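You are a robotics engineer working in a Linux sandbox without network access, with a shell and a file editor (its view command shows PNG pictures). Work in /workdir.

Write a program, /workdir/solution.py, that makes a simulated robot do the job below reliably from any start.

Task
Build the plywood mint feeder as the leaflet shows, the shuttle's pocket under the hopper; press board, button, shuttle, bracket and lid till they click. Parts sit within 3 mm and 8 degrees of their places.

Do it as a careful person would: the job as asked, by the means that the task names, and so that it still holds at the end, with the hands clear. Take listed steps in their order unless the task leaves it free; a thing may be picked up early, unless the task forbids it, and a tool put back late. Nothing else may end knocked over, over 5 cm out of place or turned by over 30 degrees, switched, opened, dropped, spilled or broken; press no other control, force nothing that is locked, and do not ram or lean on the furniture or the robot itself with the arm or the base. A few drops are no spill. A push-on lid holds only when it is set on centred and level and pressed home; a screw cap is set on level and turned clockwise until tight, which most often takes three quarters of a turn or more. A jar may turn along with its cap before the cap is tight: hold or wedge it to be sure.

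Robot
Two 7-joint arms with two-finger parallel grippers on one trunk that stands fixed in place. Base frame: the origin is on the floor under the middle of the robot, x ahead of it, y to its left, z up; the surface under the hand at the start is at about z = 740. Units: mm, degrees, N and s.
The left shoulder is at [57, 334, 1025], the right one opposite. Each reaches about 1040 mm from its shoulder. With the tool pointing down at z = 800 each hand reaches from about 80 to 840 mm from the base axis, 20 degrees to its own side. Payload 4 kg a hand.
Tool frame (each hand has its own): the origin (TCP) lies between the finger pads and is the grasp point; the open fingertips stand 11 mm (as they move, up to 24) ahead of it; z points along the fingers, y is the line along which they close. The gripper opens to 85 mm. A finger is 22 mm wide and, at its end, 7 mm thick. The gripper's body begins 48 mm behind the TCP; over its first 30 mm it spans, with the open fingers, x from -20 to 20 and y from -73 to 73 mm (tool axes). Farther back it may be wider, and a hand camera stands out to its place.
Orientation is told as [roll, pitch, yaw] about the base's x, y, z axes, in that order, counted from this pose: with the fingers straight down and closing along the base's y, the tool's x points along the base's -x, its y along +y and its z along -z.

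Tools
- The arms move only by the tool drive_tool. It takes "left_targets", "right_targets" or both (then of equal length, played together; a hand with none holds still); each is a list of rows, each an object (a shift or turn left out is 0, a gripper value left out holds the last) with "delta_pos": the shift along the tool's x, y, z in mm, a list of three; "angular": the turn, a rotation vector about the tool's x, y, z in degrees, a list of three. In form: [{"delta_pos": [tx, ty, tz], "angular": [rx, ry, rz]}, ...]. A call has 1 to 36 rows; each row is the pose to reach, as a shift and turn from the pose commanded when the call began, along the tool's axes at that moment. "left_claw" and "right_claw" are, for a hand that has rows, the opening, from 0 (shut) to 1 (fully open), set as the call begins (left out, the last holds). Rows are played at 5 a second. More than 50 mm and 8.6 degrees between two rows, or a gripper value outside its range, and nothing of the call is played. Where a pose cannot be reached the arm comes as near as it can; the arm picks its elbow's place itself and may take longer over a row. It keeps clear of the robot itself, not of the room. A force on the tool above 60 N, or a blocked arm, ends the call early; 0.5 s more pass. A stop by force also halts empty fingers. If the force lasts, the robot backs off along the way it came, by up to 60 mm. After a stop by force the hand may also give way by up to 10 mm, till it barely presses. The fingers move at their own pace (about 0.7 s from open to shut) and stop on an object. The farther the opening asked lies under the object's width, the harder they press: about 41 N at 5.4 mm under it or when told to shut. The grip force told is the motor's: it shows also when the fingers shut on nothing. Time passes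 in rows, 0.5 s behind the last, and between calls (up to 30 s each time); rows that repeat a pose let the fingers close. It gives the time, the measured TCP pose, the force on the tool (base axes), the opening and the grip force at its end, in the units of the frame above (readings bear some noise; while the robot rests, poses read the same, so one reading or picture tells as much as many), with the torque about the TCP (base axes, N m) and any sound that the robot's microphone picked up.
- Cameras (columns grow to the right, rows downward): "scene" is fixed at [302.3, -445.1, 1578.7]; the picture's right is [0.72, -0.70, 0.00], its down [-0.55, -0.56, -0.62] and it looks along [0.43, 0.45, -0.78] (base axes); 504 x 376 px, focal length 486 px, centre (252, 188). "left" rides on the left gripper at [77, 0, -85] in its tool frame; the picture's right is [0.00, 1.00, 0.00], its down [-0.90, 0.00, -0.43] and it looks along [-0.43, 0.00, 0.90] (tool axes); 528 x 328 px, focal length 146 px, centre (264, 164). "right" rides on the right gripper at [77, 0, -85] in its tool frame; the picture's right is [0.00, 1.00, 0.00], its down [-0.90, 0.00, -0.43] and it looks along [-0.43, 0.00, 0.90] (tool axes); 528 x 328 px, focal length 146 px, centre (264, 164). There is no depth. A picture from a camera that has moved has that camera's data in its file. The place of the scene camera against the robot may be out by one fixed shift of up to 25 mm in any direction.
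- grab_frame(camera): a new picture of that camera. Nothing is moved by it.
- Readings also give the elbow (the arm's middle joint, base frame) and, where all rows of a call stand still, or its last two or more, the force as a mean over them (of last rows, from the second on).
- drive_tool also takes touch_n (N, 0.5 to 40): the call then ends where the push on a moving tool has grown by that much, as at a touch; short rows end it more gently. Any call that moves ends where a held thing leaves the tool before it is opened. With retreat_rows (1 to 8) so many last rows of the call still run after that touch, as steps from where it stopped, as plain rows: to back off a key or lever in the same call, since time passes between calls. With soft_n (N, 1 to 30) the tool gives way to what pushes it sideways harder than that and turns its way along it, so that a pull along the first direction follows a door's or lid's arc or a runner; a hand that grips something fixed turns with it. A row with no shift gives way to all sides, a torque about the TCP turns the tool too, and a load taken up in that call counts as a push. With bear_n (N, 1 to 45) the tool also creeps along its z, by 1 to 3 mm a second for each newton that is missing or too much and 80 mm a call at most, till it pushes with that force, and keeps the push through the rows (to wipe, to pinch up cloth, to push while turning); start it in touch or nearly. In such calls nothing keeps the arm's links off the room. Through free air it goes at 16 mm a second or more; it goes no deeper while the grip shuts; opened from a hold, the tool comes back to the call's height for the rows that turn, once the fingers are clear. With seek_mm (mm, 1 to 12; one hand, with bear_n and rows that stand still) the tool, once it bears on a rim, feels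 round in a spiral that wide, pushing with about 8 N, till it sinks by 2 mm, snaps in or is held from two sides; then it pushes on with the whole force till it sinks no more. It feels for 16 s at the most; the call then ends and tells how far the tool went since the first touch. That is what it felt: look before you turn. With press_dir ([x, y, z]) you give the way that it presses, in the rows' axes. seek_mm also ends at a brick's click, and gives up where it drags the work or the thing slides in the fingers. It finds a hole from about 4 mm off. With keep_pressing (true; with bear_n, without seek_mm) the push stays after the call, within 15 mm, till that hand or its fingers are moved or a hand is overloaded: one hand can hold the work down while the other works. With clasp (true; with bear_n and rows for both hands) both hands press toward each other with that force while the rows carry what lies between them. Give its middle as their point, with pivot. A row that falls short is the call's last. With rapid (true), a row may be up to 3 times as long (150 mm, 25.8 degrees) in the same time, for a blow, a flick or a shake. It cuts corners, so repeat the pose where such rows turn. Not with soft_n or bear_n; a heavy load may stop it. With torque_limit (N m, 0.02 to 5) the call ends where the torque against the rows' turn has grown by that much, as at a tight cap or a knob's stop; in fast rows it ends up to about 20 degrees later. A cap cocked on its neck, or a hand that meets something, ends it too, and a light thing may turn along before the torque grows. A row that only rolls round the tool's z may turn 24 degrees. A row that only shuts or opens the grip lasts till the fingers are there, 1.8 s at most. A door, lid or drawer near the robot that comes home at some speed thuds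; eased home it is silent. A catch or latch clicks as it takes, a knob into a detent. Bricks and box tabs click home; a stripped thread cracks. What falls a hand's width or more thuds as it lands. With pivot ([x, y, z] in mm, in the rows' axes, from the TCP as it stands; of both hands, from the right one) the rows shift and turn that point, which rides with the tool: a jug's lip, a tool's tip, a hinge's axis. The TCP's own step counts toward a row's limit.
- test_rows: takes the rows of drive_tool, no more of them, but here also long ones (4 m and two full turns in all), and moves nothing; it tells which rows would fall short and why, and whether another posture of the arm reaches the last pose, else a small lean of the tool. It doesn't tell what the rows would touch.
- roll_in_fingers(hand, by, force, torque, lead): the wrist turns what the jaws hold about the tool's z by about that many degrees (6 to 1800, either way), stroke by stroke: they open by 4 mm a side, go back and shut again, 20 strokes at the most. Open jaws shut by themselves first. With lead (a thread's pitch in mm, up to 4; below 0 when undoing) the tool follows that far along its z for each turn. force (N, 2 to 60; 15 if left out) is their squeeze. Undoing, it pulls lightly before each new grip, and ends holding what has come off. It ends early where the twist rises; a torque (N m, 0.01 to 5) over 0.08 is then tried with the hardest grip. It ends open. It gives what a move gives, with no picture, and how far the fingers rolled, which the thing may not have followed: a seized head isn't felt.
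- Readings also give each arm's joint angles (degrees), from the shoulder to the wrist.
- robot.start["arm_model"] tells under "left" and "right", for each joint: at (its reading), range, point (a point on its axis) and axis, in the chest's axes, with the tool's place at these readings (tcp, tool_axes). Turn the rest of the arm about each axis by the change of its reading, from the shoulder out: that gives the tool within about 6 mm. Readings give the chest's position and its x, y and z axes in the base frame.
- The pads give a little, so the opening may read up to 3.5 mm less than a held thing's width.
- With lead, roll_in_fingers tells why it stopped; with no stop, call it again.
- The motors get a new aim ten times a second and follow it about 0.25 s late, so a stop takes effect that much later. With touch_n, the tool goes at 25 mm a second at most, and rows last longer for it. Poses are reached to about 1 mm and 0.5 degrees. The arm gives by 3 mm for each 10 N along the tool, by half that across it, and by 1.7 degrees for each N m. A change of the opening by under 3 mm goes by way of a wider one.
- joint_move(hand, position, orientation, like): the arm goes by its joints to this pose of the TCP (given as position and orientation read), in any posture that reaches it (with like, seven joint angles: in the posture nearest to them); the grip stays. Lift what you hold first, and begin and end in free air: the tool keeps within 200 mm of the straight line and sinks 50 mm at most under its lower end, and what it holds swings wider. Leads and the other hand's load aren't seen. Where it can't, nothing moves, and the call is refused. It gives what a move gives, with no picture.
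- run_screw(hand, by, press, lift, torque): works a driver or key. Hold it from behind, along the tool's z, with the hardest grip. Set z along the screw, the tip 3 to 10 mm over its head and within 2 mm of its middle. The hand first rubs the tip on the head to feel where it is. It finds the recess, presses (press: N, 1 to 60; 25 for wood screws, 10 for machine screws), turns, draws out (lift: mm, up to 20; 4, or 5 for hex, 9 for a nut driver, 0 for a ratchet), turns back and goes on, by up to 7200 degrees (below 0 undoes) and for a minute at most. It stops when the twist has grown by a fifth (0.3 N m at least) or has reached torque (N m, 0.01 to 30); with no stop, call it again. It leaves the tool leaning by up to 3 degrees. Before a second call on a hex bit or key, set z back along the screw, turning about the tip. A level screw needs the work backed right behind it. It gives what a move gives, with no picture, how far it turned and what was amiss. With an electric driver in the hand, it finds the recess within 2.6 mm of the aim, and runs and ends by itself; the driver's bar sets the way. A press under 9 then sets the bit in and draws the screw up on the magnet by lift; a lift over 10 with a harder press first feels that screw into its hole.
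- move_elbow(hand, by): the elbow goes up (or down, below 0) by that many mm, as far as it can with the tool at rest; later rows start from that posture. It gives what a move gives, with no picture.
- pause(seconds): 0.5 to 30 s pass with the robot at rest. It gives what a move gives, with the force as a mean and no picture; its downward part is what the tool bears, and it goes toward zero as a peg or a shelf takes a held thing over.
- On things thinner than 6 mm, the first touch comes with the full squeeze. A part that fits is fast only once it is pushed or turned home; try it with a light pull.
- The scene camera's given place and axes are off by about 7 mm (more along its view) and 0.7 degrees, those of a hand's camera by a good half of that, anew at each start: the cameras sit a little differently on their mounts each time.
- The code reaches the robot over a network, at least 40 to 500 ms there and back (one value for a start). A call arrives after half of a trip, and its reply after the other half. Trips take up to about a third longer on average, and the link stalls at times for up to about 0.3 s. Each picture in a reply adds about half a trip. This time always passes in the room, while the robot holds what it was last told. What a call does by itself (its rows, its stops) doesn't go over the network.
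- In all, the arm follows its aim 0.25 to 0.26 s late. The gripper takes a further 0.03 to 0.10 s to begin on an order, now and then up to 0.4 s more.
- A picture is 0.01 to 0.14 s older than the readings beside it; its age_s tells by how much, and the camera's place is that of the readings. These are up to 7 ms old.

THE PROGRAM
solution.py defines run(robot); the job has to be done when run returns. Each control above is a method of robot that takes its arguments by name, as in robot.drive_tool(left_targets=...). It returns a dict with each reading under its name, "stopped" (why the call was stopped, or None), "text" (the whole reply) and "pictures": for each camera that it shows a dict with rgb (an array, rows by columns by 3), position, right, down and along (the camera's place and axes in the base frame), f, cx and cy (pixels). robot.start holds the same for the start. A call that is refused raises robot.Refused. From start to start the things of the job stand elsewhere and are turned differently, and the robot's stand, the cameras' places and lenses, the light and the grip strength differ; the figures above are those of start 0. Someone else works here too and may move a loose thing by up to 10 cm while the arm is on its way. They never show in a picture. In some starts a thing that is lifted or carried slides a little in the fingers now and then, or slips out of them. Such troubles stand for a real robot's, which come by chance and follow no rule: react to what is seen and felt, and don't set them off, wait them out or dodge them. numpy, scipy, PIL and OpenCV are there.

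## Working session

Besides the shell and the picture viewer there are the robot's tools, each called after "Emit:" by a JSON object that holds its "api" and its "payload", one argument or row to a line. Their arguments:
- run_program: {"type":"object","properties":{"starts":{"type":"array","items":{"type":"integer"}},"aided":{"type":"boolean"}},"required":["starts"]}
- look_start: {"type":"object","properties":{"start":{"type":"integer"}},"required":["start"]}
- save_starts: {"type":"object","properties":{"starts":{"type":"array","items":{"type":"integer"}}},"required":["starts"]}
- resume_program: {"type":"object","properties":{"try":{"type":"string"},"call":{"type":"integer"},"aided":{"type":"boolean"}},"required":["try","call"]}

Start 0 reads:
clock: 0.0
left_position: [461.7, 286.7, 1030.7]
left_orientation: [0.0, 0.0, 0.0]
left_contact_force: [-0.7, 0.7, -0.8]
left_ft_torque: [0.0, -0.04, 0.01]
left_opening: 85.3
left_finger_force: 0.1
left_joint angles: [-39.3, 28.9, -70.0, 91.4, 27.6, 79.2, 146.3]
left_elbow: [205.9, 461.1, 1396.0]
right_position: [443.9, -119.2, 1041.7]
right_orientation: [0.0, 0.0, 0.0]
right_contact_force: [0.5, -0.2, 0.2]
right_ft_torque: [0.01, -0.01, 0.02]
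right_opening: 85.0
right_finger_force: 0.0
right_joint angles: [4.8, 22.0, -34.8, 84.2, 12.6, 77.8, 139.6]
right_elbow: [215.3, -324.1, 1412.8]
chest position: [-0.1, 0.0, 1025.0]
chest axes: [[1.0, 0.0004, 0.0], [-0.0004, 1.0, 0.0], [0.0, 0.0, 1.0]]
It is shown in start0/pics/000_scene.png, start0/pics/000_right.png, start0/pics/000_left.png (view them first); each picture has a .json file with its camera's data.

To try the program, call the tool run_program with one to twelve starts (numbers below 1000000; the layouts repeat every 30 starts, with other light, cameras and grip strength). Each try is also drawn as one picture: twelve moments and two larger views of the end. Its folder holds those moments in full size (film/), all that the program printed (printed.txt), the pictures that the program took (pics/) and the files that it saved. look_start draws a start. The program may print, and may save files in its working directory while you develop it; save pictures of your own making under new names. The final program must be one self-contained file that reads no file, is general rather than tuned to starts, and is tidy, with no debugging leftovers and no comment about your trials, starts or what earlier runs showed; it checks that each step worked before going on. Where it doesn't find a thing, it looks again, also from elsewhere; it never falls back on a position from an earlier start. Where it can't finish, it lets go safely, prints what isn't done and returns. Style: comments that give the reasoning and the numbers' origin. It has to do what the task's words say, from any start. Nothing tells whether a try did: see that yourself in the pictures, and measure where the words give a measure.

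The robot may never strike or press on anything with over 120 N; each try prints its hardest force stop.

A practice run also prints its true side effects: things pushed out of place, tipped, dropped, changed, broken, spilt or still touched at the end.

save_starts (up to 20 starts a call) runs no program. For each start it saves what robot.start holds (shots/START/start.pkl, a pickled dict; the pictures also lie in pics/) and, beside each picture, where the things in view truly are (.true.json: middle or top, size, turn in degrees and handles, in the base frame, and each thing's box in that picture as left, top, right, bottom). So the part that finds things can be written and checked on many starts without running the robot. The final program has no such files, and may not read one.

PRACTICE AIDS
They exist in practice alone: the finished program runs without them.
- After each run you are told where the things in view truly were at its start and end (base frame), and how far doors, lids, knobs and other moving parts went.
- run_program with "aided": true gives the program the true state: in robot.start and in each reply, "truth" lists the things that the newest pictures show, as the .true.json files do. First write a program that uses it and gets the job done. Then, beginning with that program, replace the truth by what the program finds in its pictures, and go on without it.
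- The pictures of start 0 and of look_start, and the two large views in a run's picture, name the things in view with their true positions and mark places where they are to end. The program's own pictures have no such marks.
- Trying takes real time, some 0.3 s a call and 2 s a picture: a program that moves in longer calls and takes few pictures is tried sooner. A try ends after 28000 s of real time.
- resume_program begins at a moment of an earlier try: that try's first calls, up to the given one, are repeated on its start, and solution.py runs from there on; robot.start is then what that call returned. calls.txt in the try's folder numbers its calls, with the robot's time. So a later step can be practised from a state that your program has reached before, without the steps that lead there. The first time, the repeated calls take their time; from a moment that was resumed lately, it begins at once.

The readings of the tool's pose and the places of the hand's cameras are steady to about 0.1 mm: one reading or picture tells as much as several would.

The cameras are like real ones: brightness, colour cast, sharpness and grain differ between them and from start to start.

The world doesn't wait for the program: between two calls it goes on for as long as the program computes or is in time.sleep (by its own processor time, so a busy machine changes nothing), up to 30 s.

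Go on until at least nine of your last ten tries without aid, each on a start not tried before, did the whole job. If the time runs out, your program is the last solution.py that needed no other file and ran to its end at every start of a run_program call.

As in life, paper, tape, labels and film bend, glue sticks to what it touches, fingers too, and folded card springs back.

```bash
cd /workdir; ls -laR . | head -50; for f in start0/pics/*.json; do echo $f; cat $f; echo; done
```

```text
.:
total 16
drwxr-xr-x  4 agent agent 4096 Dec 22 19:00 .
drwxr-xr-x 22 root  root  4096 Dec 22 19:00 ..
drwxr-xr-x  2 agent agent 4096 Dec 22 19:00 pics
drwxr-xr-x  3 agent agent 4096 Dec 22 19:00 start0

./pics:
total 8
drwxr-xr-x 2 agent agent 4096 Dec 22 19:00 .
drwxr-xr-x 4 agent agent 4096 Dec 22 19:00 ..

./start0:
total 12
drwxr-xr-x 3 agent agent 4096 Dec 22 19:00 .
drwxr-xr-x 4 agent agent 4096 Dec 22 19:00 ..
drwxr-xr-x 2 agent agent 4096 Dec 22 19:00 pics

./start0/pics:
total 720
drwxr-xr-x 2 agent agent   4096 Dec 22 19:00 .
drwxr-xr-x 3 agent agent   4096 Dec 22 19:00 ..
-rw-r--r-- 1 agent agent    192 Jan  1  1970 000_left.json
-rw-r--r-- 1 agent agent 228477 Jan  1  1970 000_left.png
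-rw-r--r-- 1 agent agent    193 Jan  1  1970 000_right.json
-rw-r--r-- 1 agent agent 216322 Jan  1  1970 000_right.png
-rw-r--r-- 1 agent agent    196 Jan  1  1970 000_scene.json
-rw-r--r-- 1 agent agent 269299 Jan  1  1970 000_scene.png
start0/pics/000_left.json
{"position": [385.3, 286.7, 1115.1], "right": [-0.0014, 1.0, 0.0004], "down": [0.9031, 0.0011, 0.4295], "along": [0.4295, 0.001, -0.9031], "f": 145.9, "cx": 264.0, "cy": 164.0, "age_s": 0.045}
start0/pics/000_right.json
{"position": [367.1, -119.2, 1126.7], "right": [-0.0009, 1.0, 0.0008], "down": [0.9029, 0.0005, 0.4297], "along": [0.4297, 0.001, -0.9029], "f": 145.9, "cx": 264.0, "cy": 164.0, "age_s": 0.043}
start0/pics/000_scene.json
{"position": [302.3, -445.1, 1578.7], "right": [0.7172, -0.6969, 0.0], "down": [-0.5462, -0.5622, -0.621], "along": [0.4327, 0.4454, -0.7838], "f": 486.1, "cx": 252.0, "cy": 188.0, "age_s": 0.033}
```

View /workdir/start0/pics/000_scene.png

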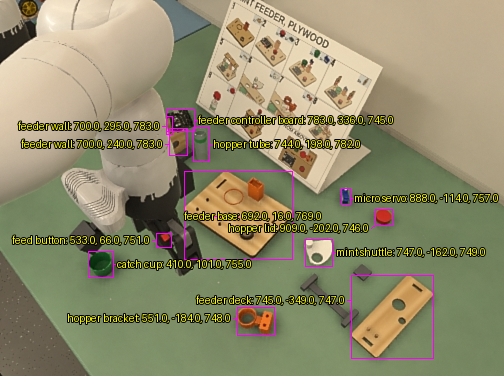

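View /workdir/start0/pics/000_right.png

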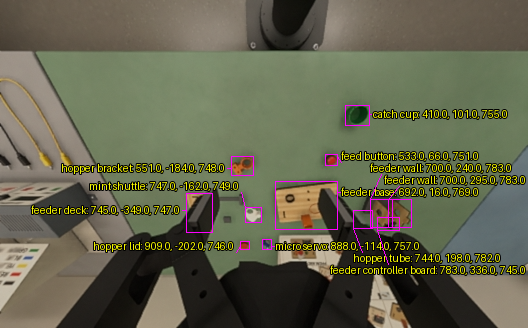

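View /workdir/start0/pics/000_left.png

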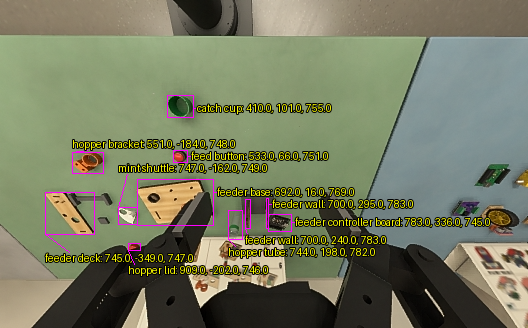

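Emit:
{"api": "save_starts", "payload": {
  "starts": [0,1,2,3,4,5,6,7,8,9,10,11,12,13,14,15,16,17,18,19]
}}

```text
shots/0: start.pkl, pics/000_scene.true.json, pics/000_right.true.json, pics/000_left.true.json
shots/1: start.pkl, pics/000_scene.true.json, pics/000_right.true.json, pics/000_left.true.json
shots/2: start.pkl, pics/000_scene.true.json, pics/000_right.true.json, pics/000_left.true.json
shots/3: start.pkl, pics/000_scene.true.json, pics/000_right.true.json, pics/000_left.true.json
shots/4: start.pkl, pics/000_scene.true.json, pics/000_right.true.json, pics/000_left.true.json
shots/5: start.pkl, pics/000_scene.true.json, pics/000_right.true.json, pics/000_left.true.json
shots/6: start.pkl, pics/000_scene.true.json, pics/000_right.true.json, pics/000_left.true.json
shots/7: start.pkl, pics/000_scene.true.json, pics/000_right.true.json, pics/000_left.true.json
shots/8: start.pkl, pics/000_scene.true.json, pics/000_right.true.json, pics/000_left.true.json
shots/9: start.pkl, pics/000_scene.true.json, pics/000_right.true.json, pics/000_left.true.json
shots/10: start.pkl, pics/000_scene.true.json, pics/000_right.true.json, pics/000_left.true.json
shots/11: start.pkl, pics/000_scene.true.json, pics/000_right.true.json, pics/000_left.true.json
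shots/12: start.pkl, pics/000_scene.true.json, pics/000_right.true.json, pics/000_left.true.json
shots/13: start.pkl, pics/000_scene.true.json, pics/000_right.true.json, pics/000_left.true.json
shots/14: start.pkl, pics/000_scene.true.json, pics/000_right.true.json, pics/000_left.true.json
shots/15: start.pkl, pics/000_scene.true.json, pics/000_right.true.json, pics/000_left.true.json
shots/16: start.pkl, pics/000_scene.true.json, pics/000_right.true.json, pics/000_left.true.json
shots/17: start.pkl, pics/000_scene.true.json, pics/000_right.true.json, pics/000_left.true.json
shots/18: start.pkl, pics/000_scene.true.json, pics/000_right.true.json, pics/000_left.true.json
shots/19: start.pkl, pics/000_scene.true.json, pics/000_right.true.json, pics/000_left.true.json
```

```bash
cd /workdir; ls -R shots | head -40; cat shots/0/pics/*scene*.true.json; nproc; free -g; python3 -c "import cv2, scipy, numpy; print(cv2.__version__, scipy.__version__, numpy.__version__)"; pip list 2>/dev/null
```

```text
shots:
0
1
10
11
12
13
14
15
16
17
18
19
2
3
4
5
6
7
8
9

shots/0:
pics
start.pkl

shots/0/pics:
000_left.json
000_left.png
000_left.true.json
000_right.json
000_right.png
000_right.true.json
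000_scene.json
000_scene.png
000_scene.true.json

shots/1:
pics
start.pkl
{"time_s": 0.0, "things": [{"name": "feeder base", "centre": [692.0, 16.0, 769.0], "size": [190.0, 140.0, 59.0], "yaw": -82.0, "tilt": 0, "foot_top_z": [740.0, 799.0], "box": [184, 171, 292, 259]}, {"name": "micro servo", "centre": [888.0, -114.0, 757.0], "size": [32.0, 12.0, 34.0], "yaw": -129.0, "tilt": 0, "foot_top_z": [740.0, 774.0], "box": [341, 188, 350, 204]}, {"name": "catch cup", "centre": [410.0, 101.0, 755.0], "size": [45.0, 44.0, 30.0], "yaw": 102.0, "tilt": 0, "foot_top_z": [740.0, 770.0], "box": [88, 251, 113, 277]}, {"name": "feeder wall", "centre": [700.0, 295.0, 783.0], "size": [6.0, 58.0, 78.0], "yaw": -90.0, "tilt": 0, "foot_top_z": [744.0, 822.0], "box": [166, 116, 172, 134]}, {"name": "feeder wall", "centre": [700.0, 240.0, 783.0], "size": [6.0, 58.0, 78.0], "yaw": -90.0, "tilt": 0, "foot_top_z": [744.0, 822.0], "box": [169, 128, 187, 155]}, {"name": "feeder deck", "centre": [745.0, -349.0, 747.0], "size": [176.0, 58.0, 14.0], "yaw": -180.0, "tilt": 0, "foot_top_z": [740.0, 754.0], "box": [351, 275, 433, 358]}, {"name": "hopper tube", "centre": [744.0, 198.0, 782.0], "size": [28.0, 27.0, 85.0], "yaw": 66.0, "tilt": 0, "foot_top_z": [740.0, 825.0], "box": [193, 127, 209, 161]}, {"name": "feeder controller board", "centre": [783.0, 336.0, 745.0], "size": [74.0, 54.0, 10.0], "yaw": -111.0, "tilt": 0, "foot_top_z": [740.0, 750.0], "box": [166, 109, 194, 131]}, {"name": "feed button", "centre": [533.0, 66.0, 751.0], "size": [31.0, 31.0, 23.0], "yaw": -129.0, "tilt": 0, "foot_top_z": [740.0, 763.0], "box": [156, 233, 171, 247]}, {"name": "mint shuttle", "centre": [747.0, -162.0, 749.0], "size": [55.0, 65.0, 18.0], "yaw": -60.0, "tilt": 0, "foot_top_z": [740.0, 758.0], "box": [305, 239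, 332, 266]}, {"name": "hopper bracket", "centre": [551.0, -184.0, 748.0], "size": [62.0, 34.0, 21.0], "yaw": -60.0, "tilt": 8, "foot_top_z": [733.0, 763.0], "box": [237, 307, 274, 335]}, {"name": "hopper lid", "centre": [909.0, -202.0, 746.0], "size": [34.0, 34.0, 12.0], "yaw": 130.0, "tilt": 0, "foot_top_z": [740.0, 752.0], "box": [375, 209, 392, 225]}]}2
               total        used        free      shared  buff/cache   available
Mem:               3           0           3           0           0           3
Swap:              0           0           0
4.12.0 1.16.1 2.3.5
```

```bash
cd /workdir; python3 - <<'E'
import pickle, json
s=pickle.load(open('shots/0/start.pkl','rb'))
for k,v in s.items():
    if k=='pictures':
        for c,p in v.items(): print(c,{a:(b.shape if hasattr(b,'shape') and a=='rgb' else b) for a,b in p.items()})
    else: print(k,v)
for i in range(20):
    T={}
    for c in ['scene','left','right']:
        for t in json.load(open(f'shots/{i}/pics/000_{c}.true.json'))['things']:
            T[(t['name'],tuple(t['centre']))]=t
    print('---',i)
    for k,t in sorted(T.items()):
        print('  ',t['name'],t['centre'],t['size'],t['yaw'],t['tilt'],t['foot_top_z'],{a:b for a,b in t.items() if a not in('name','centre','size','yaw','tilt','foot_top_z','box')})
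E
```

```text
stopped None
text clock: 0.0
left_position: [461.7, 286.7, 1030.7]
left_orientation: [0.0, 0.0, 0.0]
left_contact_force: [-0.7, 0.7, -0.8]
left_ft_torque: [0.0, -0.04, 0.01]
left_opening: 85.3
left_finger_force: 0.1
left_joint angles: [-39.3, 28.9, -70.0, 91.4, 27.6, 79.2, 146.3]
left_elbow: [205.9, 461.1, 1396.0]
right_position: [443.9, -119.2, 1041.7]
right_orientation: [0.0, 0.0, 0.0]
right_contact_force: [0.5, -0.2, 0.2]
right_ft_torque: [0.01, -0.01, 0.02]
right_opening: 85.0
right_finger_force: 0.0
right_joint angles: [4.8, 22.0, -34.8, 84.2, 12.6, 77.8, 139.6]
right_elbow: [215.3, -324.1, 1412.8]
chest position: [-0.1, 0.0, 1025.0]
chest axes: [[1.0, 0.0004, 0.0], [-0.0004, 1.0, 0.0], [0.0, 0.0, 1.0]]
clock 0.0
left_position [461.7, 286.7, 1030.7]
left_orientation [0.0, 0.0, 0.0]
left_contact_force [-0.7, 0.7, -0.8]
left_ft_torque [0.0, -0.04, 0.01]
left_opening 85.3
left_finger_force 0.1
left_joint angles [-39.3, 28.9, -70.0, 91.4, 27.6, 79.2, 146.3]
left_elbow [205.9, 461.1, 1396.0]
right_position [443.9, -119.2, 1041.7]
right_orientation [0.0, 0.0, 0.0]
right_contact_force [0.5, -0.2, 0.2]
right_ft_torque [0.01, -0.01, 0.02]
right_opening 85.0
right_finger_force 0.0
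right_joint angles [4.8, 22.0, -34.8, 84.2, 12.6, 77.8, 139.6]
right_elbow [215.3, -324.1, 1412.8]
chest position [-0.1, 0.0, 1025.0]
chest axes [[1.0, 0.0004, 0.0], [-0.0004, 1.0, 0.0], [0.0, 0.0, 1.0]]
scene {'position': array([ 302.3, -445.1, 1578.7]), 'right': array([ 0.7172, -0.6969,  0.    ]), 'down': array([-0.5462, -0.5622, -0.621 ]), 'along': array([ 0.4327,  0.4454, -0.7838]), 'f': 486.1, 'cx': 252.0, 'cy': 188.0, 'age_s': 0.033, 'rgb': (376, 504, 3)}
right {'position': array([ 367.1, -119.2, 1126.7]), 'right': array([-9.e-04,  1.e+00,  8.e-04]), 'down': array([9.029e-01, 5.000e-04, 4.297e-01]), 'along': array([ 0.4297,  0.001 , -0.9029]), 'f': 145.9, 'cx': 264.0, 'cy': 164.0, 'age_s': 0.043, 'rgb': (328, 528, 3)}
left {'position': array([ 385.3,  286.7, 1115.1]), 'right': array([-1.4e-03,  1.0e+00,  4.0e-04]), 'down': array([0.9031, 0.0011, 0.4295]), 'along': array([ 0.4295,  0.001 , -0.9031]), 'f': 145.9, 'cx': 264.0, 'cy': 164.0, 'age_s': 0.045, 'rgb': (328, 528, 3)}
arm_model {'left': {'at': [-39.3, 28.94, -69.95, 91.4, 27.56, 79.2, 146.33], 'range': [[-175.0, 175.0], [-126.0, 126.0], [-175.0, 175.0], [2.0, 145.0], [-175.0, 175.0], [-117.0, 117.0], [-175.0, 175.0]], 'point': [[60.0, 330.0, -128.4], [56.6, 334.2, 0.0], [131.3, 403.6, 184.1], [207.4, 463.0, 371.1], [375.2, 344.6, 335.0], [461.7, 286.8, 315.2], [461.7, 286.6, 147.7]], 'axis': [[0.0, 0.0, -1.0], [-0.6334, 0.7738, 0.0], [0.3744, 0.3065, 0.8751], [0.4191, 0.786, -0.4546], [0.8178, -0.5443, -0.1871], [0.554, 0.8325, 0.0], [0.0002, -0.0002, -1.0]], 'slides': [False, False, False, False, False, False, False], 'tcp': [461.7, 286.6, 5.7], 'tool_axes': [[-1.0, -0.0004, -0.0002], [-0.0004, 1.0, -0.0002], [0.0002, -0.0002, -1.0]]}, 'right': {'at': [4.83, 21.96, -34.84, 84.18, 12.64, 77.8, 139.63], 'range':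 [[-175.0, 175.0], [-126.0, 126.0], [-175.0, 175.0], [2.0, 145.0], [-175.0, 175.0], [-117.0, 117.0], [-175.0, 175.0]], 'point': [[60.0, -330.0, -128.4], [60.5, -335.4, 0.0], [139.4, -335.1, 195.1], [214.0, -323.5, 391.6], [365.4, -186.6, 348.9], [444.1, -119.4, 326.5], [444.0, -119.3, 159.0]], 'axis': [[0.0, 0.0, 1.0], [-0.0842, 0.9965, 0.0], [-0.3727, -0.0315, -0.9274], [-0.597, 0.7733, 0.2136], [-0.7445, -0.6332, 0.2114], [-0.6479, 0.7617, -0.0003], [-0.0001, 0.0002, 1.0]], 'slides': [False, False, False, False, False, False, False], 'tcp': [444.0, -119.4, 17.0], 'tool_axes': [[-1.0, -0.0002, -0.0001], [-0.0002, 1.0, -0.0002], [0.0001, -0.0002, -1.0]]}}
--- 0
   catch cup [410.0, 101.0, 755.0] [45.0, 44.0, 30.0] 102.0 0 [740.0, 770.0] {}
   feed button [533.0, 66.0, 751.0] [31.0, 31.0, 23.0] -129.0 0 [740.0, 763.0] {}
   feeder base [692.0, 16.0, 769.0] [190.0, 140.0, 59.0] -82.0 0 [740.0, 799.0] {}
   feeder controller board [783.0, 336.0, 745.0] [74.0, 54.0, 10.0] -111.0 0 [740.0, 750.0] {}
   feeder deck [745.0, -349.0, 747.0] [176.0, 58.0, 14.0] -180.0 0 [740.0, 754.0] {}
   feeder wall [700.0, 240.0, 783.0] [6.0, 58.0, 78.0] -90.0 0 [744.0, 822.0] {}
   feeder wall [700.0, 295.0, 783.0] [6.0, 58.0, 78.0] -90.0 0 [744.0, 822.0] {}
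   hopper bracket [551.0, -184.0, 748.0] [62.0, 34.0, 21.0] -60.0 8 [733.0, 763.0] {}
   hopper lid [909.0, -202.0, 746.0] [34.0, 34.0, 12.0] 130.0 0 [740.0, 752.0] {}
   hopper tube [744.0, 198.0, 782.0] [28.0, 27.0, 85.0] 66.0 0 [740.0, 825.0] {}
   micro servo [888.0, -114.0, 757.0] [32.0, 12.0, 34.0] -129.0 0 [740.0, 774.0] {}
   mint shuttle [747.0, -162.0, 749.0] [55.0, 65.0, 18.0] -60.0 0 [740.0, 758.0] {}
--- 1
   catch cup [397.0, -78.0, 755.0] [45.0, 44.0, 30.0] 73.0 0 [740.0, 770.0] {}
   feed button [744.0, -96.0, 751.0] [31.0, 31.0, 23.0] -95.0 0 [740.0, 763.0] {}
   feeder base [569.0, -86.0, 769.0] [190.0, 140.0, 59.0] -84.0 0 [740.0, 799.0] {}
   feeder controller board [613.0, 74.0, 745.0] [74.0, 54.0, 10.0] -28.0 0 [740.0, 750.0] {}
   feeder deck [605.0, -398.0, 758.0] [176.0, 58.0, 14.0] 97.0 23 [740.0, 776.0] {}
   feeder wall [600.0, 140.0, 783.0] [6.0, 58.0, 78.0] -90.0 0 [744.0, 822.0] {}
   feeder wall [600.0, 195.0, 783.0] [6.0, 58.0, 78.0] -90.0 0 [744.0, 822.0] {}
   hopper bracket [563.0, -258.0, 748.0] [62.0, 34.0, 21.0] 175.0 8 [733.0, 763.0] {}
   hopper lid [442.0, -298.0, 746.0] [34.0, 34.0, 12.0] 83.0 0 [740.0, 752.0] {}
   hopper tube [747.0, 37.0, 782.0] [28.0, 27.0, 85.0] 40.0 0 [740.0, 825.0] {}
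   micro servo [726.0, -34.0, 757.0] [32.0, 12.0, 34.0] 125.0 0 [740.0, 774.0] {}
   mint shuttle [737.0, -174.0, 749.0] [55.0, 65.0, 18.0] 37.0 0 [740.0, 758.0] {}
--- 2
   catch cup [452.0, 331.0, 755.0] [45.0, 44.0, 30.0] -131.0 0 [740.0, 770.0] {}
   feed button [402.0, -112.0, 751.0] [31.0, 31.0, 23.0] -168.0 0 [740.0, 763.0] {}
   feeder base [625.0, 17.0, 769.0] [190.0, 140.0, 59.0] -90.0 0 [740.0, 799.0] {}
   feeder controller board [463.0, 233.0, 745.0] [74.0, 54.0, 10.0] -22.0 0 [740.0, 750.0] {}
   feeder deck [475.0, -288.0, 747.0] [176.0, 58.0, 14.0] -160.0 0 [740.0, 754.0] {}
   feeder leaflet [874.0, 87.0, 873.0] [420.0, 193.0, 265.0] -82.0 0 [740.0, 1005.0] {}
   feeder wall [600.0, 290.0, 783.0] [6.0, 58.0, 78.0] -90.0 0 [744.0, 822.0] {}
   feeder wall [600.0, 345.0, 783.0] [6.0, 58.0, 78.0] -90.0 0 [744.0, 822.0] {}
   hopper bracket [692.0, -308.0, 748.0] [62.0, 34.0, 21.0] -62.0 8 [733.0, 763.0] {}
   hopper lid [655.0, -158.0, 746.0] [34.0, 34.0, 12.0] 1.0 0 [740.0, 752.0] {}
   hopper tube [685.0, 172.0, 782.0] [28.0, 27.0, 85.0] 32.0 0 [740.0, 825.0] {}
   micro servo [476.0, 108.0, 757.0] [32.0, 12.0, 34.0] 141.0 0 [740.0, 774.0] {}
   mint shuttle [417.0, -20.0, 749.0] [55.0, 65.0, 18.0] -16.0 0 [740.0, 758.0] {}
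--- 3
   catch cup [462.0, -23.0, 755.0] [45.0, 44.0, 30.0] -109.0 0 [740.0, 770.0] {}
   feed button [611.0, -316.0, 751.0] [31.0, 31.0, 23.0] -158.0 0 [740.0, 763.0] {}
   feeder base [694.0, -130.0, 769.0] [190.0, 140.0, 59.0] 90.0 0 [740.0, 799.0] {}
   feeder controller board [732.0, 71.0, 745.0] [74.0, 54.0, 10.0] 104.0 0 [740.0, 750.0] {}
   feeder deck [685.0, -406.0, 759.0] [176.0, 58.0, 14.0] 96.0 0 [752.0, 766.0] {}
   feeder wall [700.0, 140.0, 783.0] [6.0, 58.0, 78.0] -90.0 0 [744.0, 822.0] {}
   feeder wall [700.0, 195.0, 783.0] [6.0, 58.0, 78.0] -90.0 0 [744.0, 822.0] {}
   hopper bracket [476.0, -149.0, 748.0] [62.0, 34.0, 21.0] -101.0 8 [733.0, 763.0] {}
   hopper lid [811.0, 9.0, 746.0] [34.0, 34.0, 12.0] -152.0 0 [740.0, 752.0] {}
   hopper tube [804.0, -270.0, 782.0] [28.0, 27.0, 85.0] 144.0 0 [740.0, 825.0] {}
   micro servo [572.0, -189.0, 757.0] [32.0, 12.0, 34.0] 43.0 0 [740.0, 774.0] {}
   mint shuttle [550.0, -3.0, 749.0] [55.0, 65.0, 18.0] 168.0 0 [740.0, 758.0] {}
--- 4
   catch cup [497.0, 134.0, 755.0] [45.0, 44.0, 30.0] 17.0 0 [740.0, 770.0] {}
   feed button [488.0, -317.0, 751.0] [31.0, 31.0, 23.0] -129.0 0 [740.0, 763.0] {}
   feeder base [643.0, 30.0, 769.0] [190.0, 140.0, 59.0] -93.0 0 [740.0, 799.0] {}
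   feeder controller board [442.0, 37.0, 745.0] [74.0, 54.0, 10.0] 24.0 0 [740.0, 750.0] {}
   feeder deck [630.0, -205.0, 759.0] [176.0, 58.0, 14.0] -90.0 0 [752.0, 766.0] {}
   feeder wall [650.0, 290.0, 783.0] [6.0, 58.0, 78.0] -90.0 0 [744.0, 822.0] {}
   feeder wall [650.0, 345.0, 783.0] [6.0, 58.0, 78.0] -90.0 0 [744.0, 822.0] {}
   hopper bracket [807.0, -331.0, 748.0] [62.0, 34.0, 21.0] 118.0 8 [733.0, 763.0] {}
   hopper lid [755.0, -136.0, 746.0] [34.0, 34.0, 12.0] 75.0 0 [740.0, 752.0] {}
   hopper tube [624.0, -342.0, 782.0] [28.0, 27.0, 85.0] 149.0 0 [740.0, 825.0] {}
   micro servo [686.0, 410.0, 757.0] [32.0, 12.0, 34.0] 17.0 0 [740.0, 774.0] {}
   mint shuttle [435.0, -194.0, 749.0] [55.0, 65.0, 18.0] 32.0 0 [740.0, 758.0] {}
--- 5
   catch cup [533.0, 77.0, 755.0] [45.0, 44.0, 30.0] 64.0 0 [740.0, 770.0] {}
   feed button [642.0, -224.0, 751.0] [31.0, 31.0, 23.0] 133.0 0 [740.0, 763.0] {}
   feeder base [405.0, -81.0, 769.0] [190.0, 140.0, 59.0] -172.0 0 [740.0, 799.0] {}
   feeder controller board [383.0, 86.0, 745.0] [74.0, 54.0, 10.0] -127.0 0 [740.0, 750.0] {}
   feeder deck [633.0, -84.0, 747.0] [176.0, 58.0, 14.0] -1.0 0 [740.0, 754.0] {}
   feeder wall [600.0, 140.0, 783.0] [6.0, 58.0, 78.0] -90.0 0 [744.0, 822.0] {}
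   feeder wall [600.0, 195.0, 783.0] [6.0, 58.0, 78.0] -90.0 0 [744.0, 822.0] {}
   hopper bracket [472.0, -238.0, 748.0] [62.0, 34.0, 21.0] 38.0 8 [733.0, 763.0] {}
   hopper lid [332.0, -258.0, 746.0] [34.0, 34.0, 12.0] -5.0 0 [740.0, 752.0] {}
   hopper tube [759.0, -370.0, 782.0] [28.0, 27.0, 85.0] 25.0 0 [740.0, 825.0] {}
   micro servo [657.0, 149.0, 757.0] [32.0, 12.0, 34.0] 91.0 0 [740.0, 774.0] {}
   mint shuttle [395.0, -377.0, 749.0] [55.0, 65.0, 18.0] -20.0 0 [740.0, 758.0] {}
--- 6
   catch cup [705.0, 41.0, 755.0] [45.0, 44.0, 30.0] -121.0 0 [740.0, 770.0] {}
   feed button [480.0, -83.0, 751.0] [31.0, 31.0, 23.0] -16.0 0 [740.0, 763.0] {}
   feeder base [643.0, -169.0, 769.0] [190.0, 140.0, 59.0] -14.0 0 [740.0, 799.0] {}
   feeder controller board [576.0, 6.0, 745.0] [74.0, 54.0, 10.0] 66.0 0 [740.0, 750.0] {}
   feeder deck [720.0, -468.0, 754.0] [176.0, 58.0, 14.0] 105.0 4 [740.0, 768.0] {}
   feeder wall [700.0, 140.0, 783.0] [6.0, 58.0, 78.0] -90.0 0 [744.0, 822.0] {}
   feeder wall [700.0, 195.0, 783.0] [6.0, 58.0, 78.0] -90.0 0 [744.0, 822.0] {}
   hopper bracket [514.0, -313.0, 748.0] [62.0, 34.0, 21.0] 59.0 8 [733.0, 763.0] {}
   hopper lid [471.0, -223.0, 746.0] [34.0, 34.0, 12.0] -52.0 0 [740.0, 752.0] {}
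   hopper tube [813.0, -475.0, 782.0] [28.0, 27.0, 85.0] 77.0 0 [740.0, 825.0] {}
   micro servo [781.0, 87.0, 757.0] [32.0, 12.0, 34.0] -83.0 0 [740.0, 774.0] {}
   mint shuttle [553.0, -414.0, 749.0] [55.0, 65.0, 18.0] 125.0 0 [740.0, 758.0] {}
--- 7
   catch cup [730.0, 65.0, 755.0] [45.0, 44.0, 30.0] -21.0 0 [740.0, 770.0] {}
   feed button [755.0, -78.0, 751.0] [31.0, 31.0, 23.0] -62.0 0 [740.0, 763.0] {}
   feeder base [578.0, 0.0, 769.0] [190.0, 140.0, 59.0] -79.0 0 [740.0, 799.0] {}
   feeder controller board [401.0, 118.0, 745.0] [74.0, 54.0, 10.0] -169.0 0 [740.0, 750.0] {}
   feeder deck [580.0, -255.0, 759.0] [176.0, 58.0, 14.0] -90.0 0 [752.0, 766.0] {}
   feeder wall [600.0, 240.0, 783.0] [6.0, 58.0, 78.0] -90.0 0 [744.0, 822.0] {}
   feeder wall [600.0, 295.0, 783.0] [6.0, 58.0, 78.0] -90.0 0 [744.0, 822.0] {}
   hopper bracket [646.0, -232.0, 750.0] [62.0, 34.0, 21.0] 103.0 0 [740.0, 761.0] {}
   hopper lid [731.0, -158.0, 746.0] [34.0, 34.0, 12.0] 95.0 0 [740.0, 752.0] {}
   hopper tube [440.0, 9.0, 782.0] [28.0, 27.0, 85.0] -38.0 0 [740.0, 825.0] {}
   micro servo [581.0, 181.0, 757.0] [32.0, 12.0, 34.0] 133.0 0 [740.0, 774.0] {}
   mint shuttle [450.0, -275.0, 749.0] [55.0, 65.0, 18.0] 177.0 0 [740.0, 758.0] {}
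--- 8
   catch cup [695.0, 146.0, 755.0] [45.0, 44.0, 30.0] -73.0 0 [740.0, 770.0] {}
   feed button [578.0, 154.0, 751.0] [31.0, 31.0, 23.0] 112.0 0 [740.0, 763.0] {}
   feeder base [657.0, -7.0, 769.0] [190.0, 140.0, 59.0] 26.0 0 [740.0, 799.0] {}
   feeder controller board [481.0, 261.0, 745.0] [74.0, 54.0, 10.0] 39.0 0 [740.0, 750.0] {}
   feeder deck [582.0, -280.0, 756.0] [176.0, 58.0, 14.0] -91.0 6 [740.0, 773.0] {}
   feeder wall [600.0, 290.0, 783.0] [6.0, 58.0, 78.0] -90.0 0 [744.0, 822.0] {}
   feeder wall [600.0, 345.0, 783.0] [6.0, 58.0, 78.0] -90.0 0 [744.0, 822.0] {}
   hopper bracket [304.0, -161.0, 748.0] [62.0, 34.0, 21.0] -36.0 8 [733.0, 763.0] {}
   hopper lid [459.0, 98.0, 746.0] [34.0, 34.0, 12.0] 49.0 0 [740.0, 752.0] {}
   hopper tube [479.0, -1.0, 782.0] [28.0, 27.0, 85.0] -7.0 0 [740.0, 825.0] {}
   micro servo [396.0, -119.0, 757.0] [32.0, 12.0, 34.0] -129.0 0 [740.0, 774.0] {}
   mint shuttle [700.0, -263.0, 749.0] [55.0, 65.0, 18.0] 15.0 0 [740.0, 758.0] {}
--- 9
   catch cup [392.0, -20.0, 755.0] [45.0, 44.0, 30.0] -151.0 0 [740.0, 770.0] {}
   feed button [673.0, -245.0, 751.0] [31.0, 31.0, 23.0] 178.0 0 [740.0, 763.0] {}
   feeder base [589.0, -98.0, 769.0] [190.0, 140.0, 59.0] -96.0 0 [740.0, 799.0] {}
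   feeder controller board [770.0, 10.0, 745.0] [74.0, 54.0, 10.0] -6.0 0 [740.0, 750.0] {}
   feeder deck [618.0, -395.0, 759.0] [176.0, 58.0, 14.0] -89.0 0 [752.0, 766.0] {}
   feeder wall [650.0, 140.0, 783.0] [6.0, 58.0, 78.0] -90.0 0 [744.0, 822.0] {}
   feeder wall [650.0, 195.0, 783.0] [6.0, 58.0, 78.0] -90.0 0 [744.0, 822.0] {}
   hopper bracket [472.0, -258.0, 748.0] [62.0, 34.0, 21.0] -24.0 8 [733.0, 763.0] {}
   hopper lid [726.0, -308.0, 746.0] [34.0, 34.0, 12.0] -30.0 0 [740.0, 752.0] {}
   hopper tube [647.0, 50.0, 782.0] [28.0, 27.0, 85.0] -87.0 0 [740.0, 825.0] {}
   micro servo [589.0, 57.0, 757.0] [32.0, 12.0, 34.0] 100.0 0 [740.0, 774.0] {}
   mint shuttle [845.0, -474.0, 749.0] [55.0, 65.0, 18.0] -17.0 0 [740.0, 758.0] {}
--- 10
   catch cup [747.0, 310.0, 755.0] [45.0, 44.0, 30.0] 137.0 0 [740.0, 770.0] {}
   feed button [511.0, -149.0, 751.0] [31.0, 31.0, 23.0] 112.0 0 [740.0, 763.0] {}
   feeder base [759.0, -35.0, 769.0] [190.0, 140.0, 59.0] 89.0 0 [740.0, 799.0] {}
   feeder controller board [603.0, -131.0, 745.0] [74.0, 54.0, 10.0] -130.0 0 [740.0, 750.0] {}
   feeder deck [684.0, -345.0, 759.0] [176.0, 58.0, 14.0] 99.0 0 [752.0, 766.0] {}
   feeder wall [700.0, 190.0, 783.0] [6.0, 58.0, 78.0] -90.0 0 [744.0, 822.0] {}
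   feeder wall [700.0, 245.0, 783.0] [6.0, 58.0, 78.0] -90.0 0 [744.0, 822.0] {}
   hopper bracket [731.0, -185.0, 748.0] [62.0, 34.0, 21.0] -77.0 8 [733.0, 763.0] {}
   hopper lid [655.0, 148.0, 746.0] [34.0, 34.0, 12.0] -10.0 0 [740.0, 752.0] {}
   hopper tube [526.0, -210.0, 782.0] [28.0, 27.0, 85.0] -81.0 0 [740.0, 825.0] {}
   micro servo [623.0, 95.0, 757.0] [32.0, 12.0, 34.0] 173.0 0 [740.0, 774.0] {}
   mint shuttle [593.0, -305.0, 749.0] [55.0, 65.0, 18.0] 6.0 0 [740.0, 758.0] {}
--- 11
   catch cup [710.0, -197.0, 755.0] [45.0, 44.0, 30.0] 154.0 0 [740.0, 770.0] {}
   feed button [638.0, -179.0, 751.0] [31.0, 31.0, 23.0] 102.0 0 [740.0, 763.0] {}
   feeder base [691.0, -45.0, 769.0] [190.0, 140.0, 59.0] -166.0 0 [740.0, 799.0] {}
   feeder controller board [756.0, 165.0, 745.0] [74.0, 54.0, 10.0] -125.0 0 [740.0, 750.0] {}
   feeder deck [626.0, -411.0, 754.0] [176.0, 58.0, 14.0] -70.0 5 [740.0, 769.0] {}
   feeder wall [650.0, 190.0, 783.0] [6.0, 58.0, 78.0] -90.0 0 [744.0, 822.0] {}
   feeder wall [650.0, 245.0, 783.0] [6.0, 58.0, 78.0] -90.0 0 [744.0, 822.0] {}
   hopper bracket [478.0, -343.0, 748.0] [62.0, 34.0, 21.0] 114.0 8 [733.0, 763.0] {}
   hopper lid [798.0, -281.0, 746.0] [34.0, 34.0, 12.0] 78.0 0 [740.0, 752.0] {}
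   hopper tube [400.0, -264.0, 782.0] [28.0, 27.0, 85.0] 47.0 0 [740.0, 825.0] {}
   micro servo [543.0, 112.0, 757.0] [32.0, 12.0, 34.0] 18.0 0 [740.0, 774.0] {}
   mint shuttle [458.0, -50.0, 749.0] [55.0, 65.0, 18.0] -56.0 0 [740.0, 758.0] {}
--- 12
   catch cup [611.0, 246.0, 755.0] [45.0, 44.0, 30.0] 47.0 0 [740.0, 770.0] {}
   feed button [658.0, -44.0, 751.0] [31.0, 31.0, 23.0] 128.0 0 [740.0, 763.0] {}
   feeder base [500.0, -164.0, 769.0] [190.0, 140.0, 59.0] 43.0 0 [740.0, 799.0] {}
   feeder controller board [504.0, 157.0, 745.0] [74.0, 54.0, 10.0] -87.0 0 [740.0, 750.0] {}
   feeder deck [591.0, -452.0, 759.0] [176.0, 58.0, 14.0] 104.0 0 [752.0, 766.0] {}
   feeder wall [600.0, 90.0, 783.0] [6.0, 58.0, 78.0] -90.0 0 [744.0, 822.0] {}
   feeder wall [600.0, 145.0, 783.0] [6.0, 58.0, 78.0] -90.0 0 [744.0, 822.0] {}
   hopper bracket [700.0, -443.0, 748.0] [62.0, 34.0, 21.0] -11.0 8 [733.0, 763.0] {}
   hopper lid [659.0, -111.0, 746.0] [34.0, 34.0, 12.0] 164.0 0 [740.0, 752.0] {}
   hopper tube [533.0, 9.0, 782.0] [28.0, 27.0, 85.0] -101.0 0 [740.0, 825.0] {}
   micro servo [593.0, 22.0, 757.0] [32.0, 12.0, 34.0] 67.0 0 [740.0, 774.0] {}
   mint shuttle [416.0, -413.0, 749.0] [55.0, 65.0, 18.0] -39.0 0 [740.0, 758.0] {}
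--- 13
   catch cup [346.0, -16.0, 755.0] [45.0, 44.0, 30.0] 58.0 0 [740.0, 770.0] {}
   feed button [779.0, -252.0, 751.0] [31.0, 31.0, 23.0] -115.0 0 [740.0, 763.0] {}
   feeder base [588.0, 163.0, 769.0] [190.0, 140.0, 59.0] 91.0 0 [740.0, 799.0] {}
   feeder controller board [429.0, 157.0, 745.0] [74.0, 54.0, 10.0] -19.0 0 [740.0, 750.0] {}
   feeder deck [613.0, -242.0, 756.0] [176.0, 58.0, 14.0] 95.0 14 [740.0, 772.0] {}
   feeder wall [600.0, 290.0, 783.0] [6.0, 58.0, 78.0] -90.0 0 [744.0, 822.0] {}
   feeder wall [600.0, 345.0, 783.0] [6.0, 58.0, 78.0] -90.0 0 [744.0, 822.0] {}
   hopper bracket [726.0, 59.0, 748.0] [62.0, 34.0, 21.0] -129.0 8 [733.0, 763.0] {}
   hopper lid [458.0, 14.0, 746.0] [34.0, 34.0, 12.0] 138.0 0 [740.0, 752.0] {}
   hopper tube [379.0, -240.0, 782.0] [28.0, 27.0, 85.0] 74.0 0 [740.0, 825.0] {}
   micro servo [720.0, 195.0, 757.0] [32.0, 12.0, 34.0] 58.0 0 [740.0, 774.0] {}
   mint shuttle [499.0, -207.0, 749.0] [55.0, 65.0, 18.0] -123.0 0 [740.0, 758.0] {}
--- 14
   catch cup [694.0, 6.0, 755.0] [45.0, 44.0, 30.0] -164.0 0 [740.0, 770.0] {}
   feed button [604.0, -462.0, 751.0] [31.0, 31.0, 23.0] -71.0 0 [740.0, 763.0] {}
   feeder base [712.0, -133.0, 769.0] [190.0, 140.0, 59.0] 13.0 0 [740.0, 799.0] {}
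   feeder controller board [455.0, 89.0, 745.0] [74.0, 54.0, 10.0] 89.0 0 [740.0, 750.0] {}
   feeder deck [479.0, -166.0, 747.0] [176.0, 58.0, 14.0] 167.0 0 [740.0, 754.0] {}
   feeder wall [700.0, 140.0, 783.0] [6.0, 58.0, 78.0] -90.0 0 [744.0, 822.0] {}
   feeder wall [700.0, 195.0, 783.0] [6.0, 58.0, 78.0] -90.0 0 [744.0, 822.0] {}
   hopper bracket [756.0, -462.0, 748.0] [62.0, 34.0, 21.0] 126.0 8 [733.0, 763.0] {}
   hopper lid [460.0, -302.0, 746.0] [34.0, 34.0, 12.0] 152.0 0 [740.0, 752.0] {}
   hopper tube [847.0, -253.0, 782.0] [28.0, 27.0, 85.0] -8.0 0 [740.0, 825.0] {}
   micro servo [503.0, 11.0, 757.0] [32.0, 12.0, 34.0] 166.0 0 [740.0, 774.0] {}
   mint shuttle [604.0, -344.0, 749.0] [55.0, 65.0, 18.0] -63.0 0 [740.0, 758.0] {}
--- 15
   catch cup [756.0, -67.0, 755.0] [45.0, 44.0, 30.0] 179.0 0 [740.0, 770.0] {}
   feed button [736.0, -279.0, 751.0] [31.0, 31.0, 23.0] -39.0 0 [740.0, 763.0] {}
   feeder base [412.0, 80.0, 769.0] [190.0, 140.0, 59.0] 30.0 0 [740.0, 799.0] {}
   feeder controller board [566.0, 264.0, 745.0] [74.0, 54.0, 10.0] -82.0 0 [740.0, 750.0] {}
   feeder deck [659.0, -37.0, 747.0] [176.0, 58.0, 14.0] -104.0 0 [740.0, 754.0] {}
   feeder wall [650.0, 190.0, 783.0] [6.0, 58.0, 78.0] -90.0 0 [744.0, 822.0] {}
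   feeder wall [650.0, 245.0, 783.0] [6.0, 58.0, 78.0] -90.0 0 [744.0, 822.0] {}
   hopper bracket [583.0, -174.0, 748.0] [62.0, 34.0, 21.0] -177.0 8 [733.0, 763.0] {}
   hopper lid [568.0, -238.0, 746.0] [34.0, 34.0, 12.0] -167.0 0 [740.0, 752.0] {}
   hopper tube [531.0, -103.0, 782.0] [28.0, 27.0, 85.0] 46.0 0 [740.0, 825.0] {}
   micro servo [739.0, 135.0, 757.0] [32.0, 12.0, 34.0] -60.0 0 [740.0, 774.0] {}
   mint shuttle [486.0, -259.0, 749.0] [55.0, 65.0, 18.0] -19.0 0 [740.0, 758.0] {}
--- 16
   catch cup [380.0, 207.0, 755.0] [45.0, 44.0, 30.0] 96.0 0 [740.0, 770.0] {}
   feed button [439.0, 9.0, 751.0] [31.0, 31.0, 23.0] 11.0 0 [740.0, 763.0] {}
   feeder base [638.0, 63.0, 769.0] [190.0, 140.0, 59.0] 161.0 0 [740.0, 799.0] {}
   feeder controller board [429.0, 291.0, 745.0] [74.0, 54.0, 10.0] -94.0 0 [740.0, 750.0] {}
   feeder deck [677.0, -338.0, 751.0] [176.0, 58.0, 14.0] -118.0 7 [740.0, 761.0] {}
   feeder wall [600.0, 240.0, 783.0] [6.0, 58.0, 78.0] -90.0 0 [744.0, 822.0] {}
   feeder wall [600.0, 295.0, 783.0] [6.0, 58.0, 78.0] -90.0 0 [744.0, 822.0] {}
   hopper bracket [417.0, -218.0, 748.0] [62.0, 34.0, 21.0] 57.0 8 [733.0, 763.0] {}
   hopper lid [742.0, -178.0, 746.0] [34.0, 34.0, 12.0] 112.0 0 [740.0, 752.0] {}
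   hopper tube [483.0, 74.0, 782.0] [28.0, 27.0, 85.0] -94.0 0 [740.0, 825.0] {}
   micro servo [659.0, 252.0, 757.0] [32.0, 12.0, 34.0] 119.0 0 [740.0, 774.0] {}
   mint shuttle [407.0, -325.0, 749.0] [55.0, 65.0, 18.0] 172.0 0 [740.0, 758.0] {}
--- 17
   catch cup [522.0, -166.0, 755.0] [45.0, 44.0, 30.0] -117.0 0 [740.0, 770.0] {}
   feed button [757.0, -246.0, 751.0] [31.0, 31.0, 23.0] 89.0 0 [740.0, 763.0] {}
   feeder base [658.0, -59.0, 769.0] [190.0, 140.0, 59.0] -90.0 0 [740.0, 799.0] {}
   feeder controller board [533.0, 267.0, 745.0] [74.0, 54.0, 10.0] 123.0 0 [740.0, 750.0] {}
   feeder deck [744.0, -412.0, 747.0] [176.0, 58.0, 14.0] -167.0 0 [740.0, 754.0] {}
   feeder wall [650.0, 190.0, 783.0] [6.0, 58.0, 78.0] -90.0 0 [744.0, 822.0] {}
   feeder wall [650.0, 245.0, 783.0] [6.0, 58.0, 78.0] -90.0 0 [744.0, 822.0] {}
   hopper bracket [820.0, -224.0, 748.0] [62.0, 34.0, 21.0] -91.0 8 [733.0, 763.0] {}
   hopper lid [760.0, -191.0, 746.0] [34.0, 34.0, 12.0] -12.0 0 [740.0, 752.0] {}
   hopper tube [616.0, 114.0, 782.0] [28.0, 27.0, 85.0] 23.0 0 [740.0, 825.0] {}
   micro servo [525.0, -89.0, 757.0] [32.0, 12.0, 34.0] -81.0 0 [740.0, 774.0] {}
   mint shuttle [386.0, -293.0, 749.0] [55.0, 65.0, 18.0] 14.0 0 [740.0, 758.0] {}
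--- 18
   catch cup [679.0, 88.0, 755.0] [45.0, 44.0, 30.0] 150.0 0 [740.0, 770.0] {}
   feed button [670.0, -141.0, 751.0] [31.0, 31.0, 23.0] -90.0 0 [740.0, 763.0] {}
   feeder base [488.0, -91.0, 769.0] [190.0, 140.0, 59.0] 67.0 0 [740.0, 799.0] {}
   feeder controller board [512.0, 113.0, 745.0] [74.0, 54.0, 10.0] -127.0 0 [740.0, 750.0] {}
   feeder deck [788.0, -215.0, 747.0] [176.0, 58.0, 14.0] -97.0 0 [740.0, 754.0] {}
   feeder wall [650.0, 140.0, 783.0] [6.0, 58.0, 78.0] -90.0 0 [744.0, 822.0] {}
   feeder wall [650.0, 195.0, 783.0] [6.0, 58.0, 78.0] -90.0 0 [744.0, 822.0] {}
   hopper bracket [691.0, -362.0, 750.0] [62.0, 34.0, 21.0] -144.0 0 [740.0, 761.0] {}
   hopper lid [693.0, -217.0, 746.0] [34.0, 34.0, 12.0] 151.0 0 [740.0, 752.0] {}
   hopper tube [542.0, -277.0, 782.0] [28.0, 27.0, 85.0] 5.0 0 [740.0, 825.0] {}
   micro servo [662.0, 240.0, 757.0] [32.0, 12.0, 34.0] 55.0 0 [740.0, 774.0] {}
   mint shuttle [442.0, -291.0, 749.0] [55.0, 65.0, 18.0] 28.0 0 [740.0, 758.0] {}
--- 19
   catch cup [377.0, -87.0, 755.0] [45.0, 44.0, 30.0] -150.0 0 [740.0, 770.0] {}
   feed button [384.0, -285.0, 751.0] [31.0, 31.0, 23.0] -173.0 0 [740.0, 763.0] {}
   feeder base [592.0, -61.0, 769.0] [190.0, 140.0, 59.0] 89.0 0 [740.0, 799.0] {}
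   feeder controller board [706.0, 105.0, 745.0] [74.0, 54.0, 10.0] 138.0 0 [740.0, 750.0] {}
   feeder deck [578.0, -373.0, 757.0] [176.0, 58.0, 14.0] -88.0 6 [740.0, 774.0] {}
   feeder wall [600.0, 190.0, 783.0] [6.0, 58.0, 78.0] -90.0 0 [744.0, 822.0] {}
   feeder wall [600.0, 245.0, 783.0] [6.0, 58.0, 78.0] -90.0 0 [744.0, 822.0] {}
   hopper bracket [728.0, -316.0, 748.0] [62.0, 34.0, 21.0] 104.0 8 [733.0, 763.0] {}
   hopper lid [590.0, 80.0, 746.0] [34.0, 34.0, 12.0] 131.0 0 [740.0, 752.0] {}
   hopper tube [800.0, -357.0, 782.0] [28.0, 27.0, 85.0] 97.0 0 [740.0, 825.0] {}
   micro servo [718.0, -50.0, 757.0] [32.0, 12.0, 34.0] 172.0 0 [740.0, 774.0] {}
   mint shuttle [478.0, -241.0, 749.0] [55.0, 65.0, 18.0] -42.0 0 [740.0, 758.0] {}
```

```bash
cd /workdir; python3 - <<'E'
import pickle, numpy as np, cv2
for b in range(0,20,6):
    ims=[]
    for i in range(b,min(b+6,20)):
        s=pickle.load(open(f'shots/{i}/start.pkl','rb'))
        ims.append(s['pictures']['scene']['rgb'])
    while len(ims)<6: ims.append(ims[0]*0)
    m=np.vstack([np.hstack(ims[:3]),np.hstack(ims[3:])])
    cv2.imwrite(f'pics/m{b}.png',m[:,:,::-1])
s=pickle.load(open(f'shots/0/start.pkl','rb'))
cv2.imwrite('pics/s0.png',cv2.resize(s['pictures']['scene']['rgb'][:,:,::-1],None,fx=3,fy=3,interpolation=cv2.INTER_CUBIC))
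E
```

```text
(no output)
```

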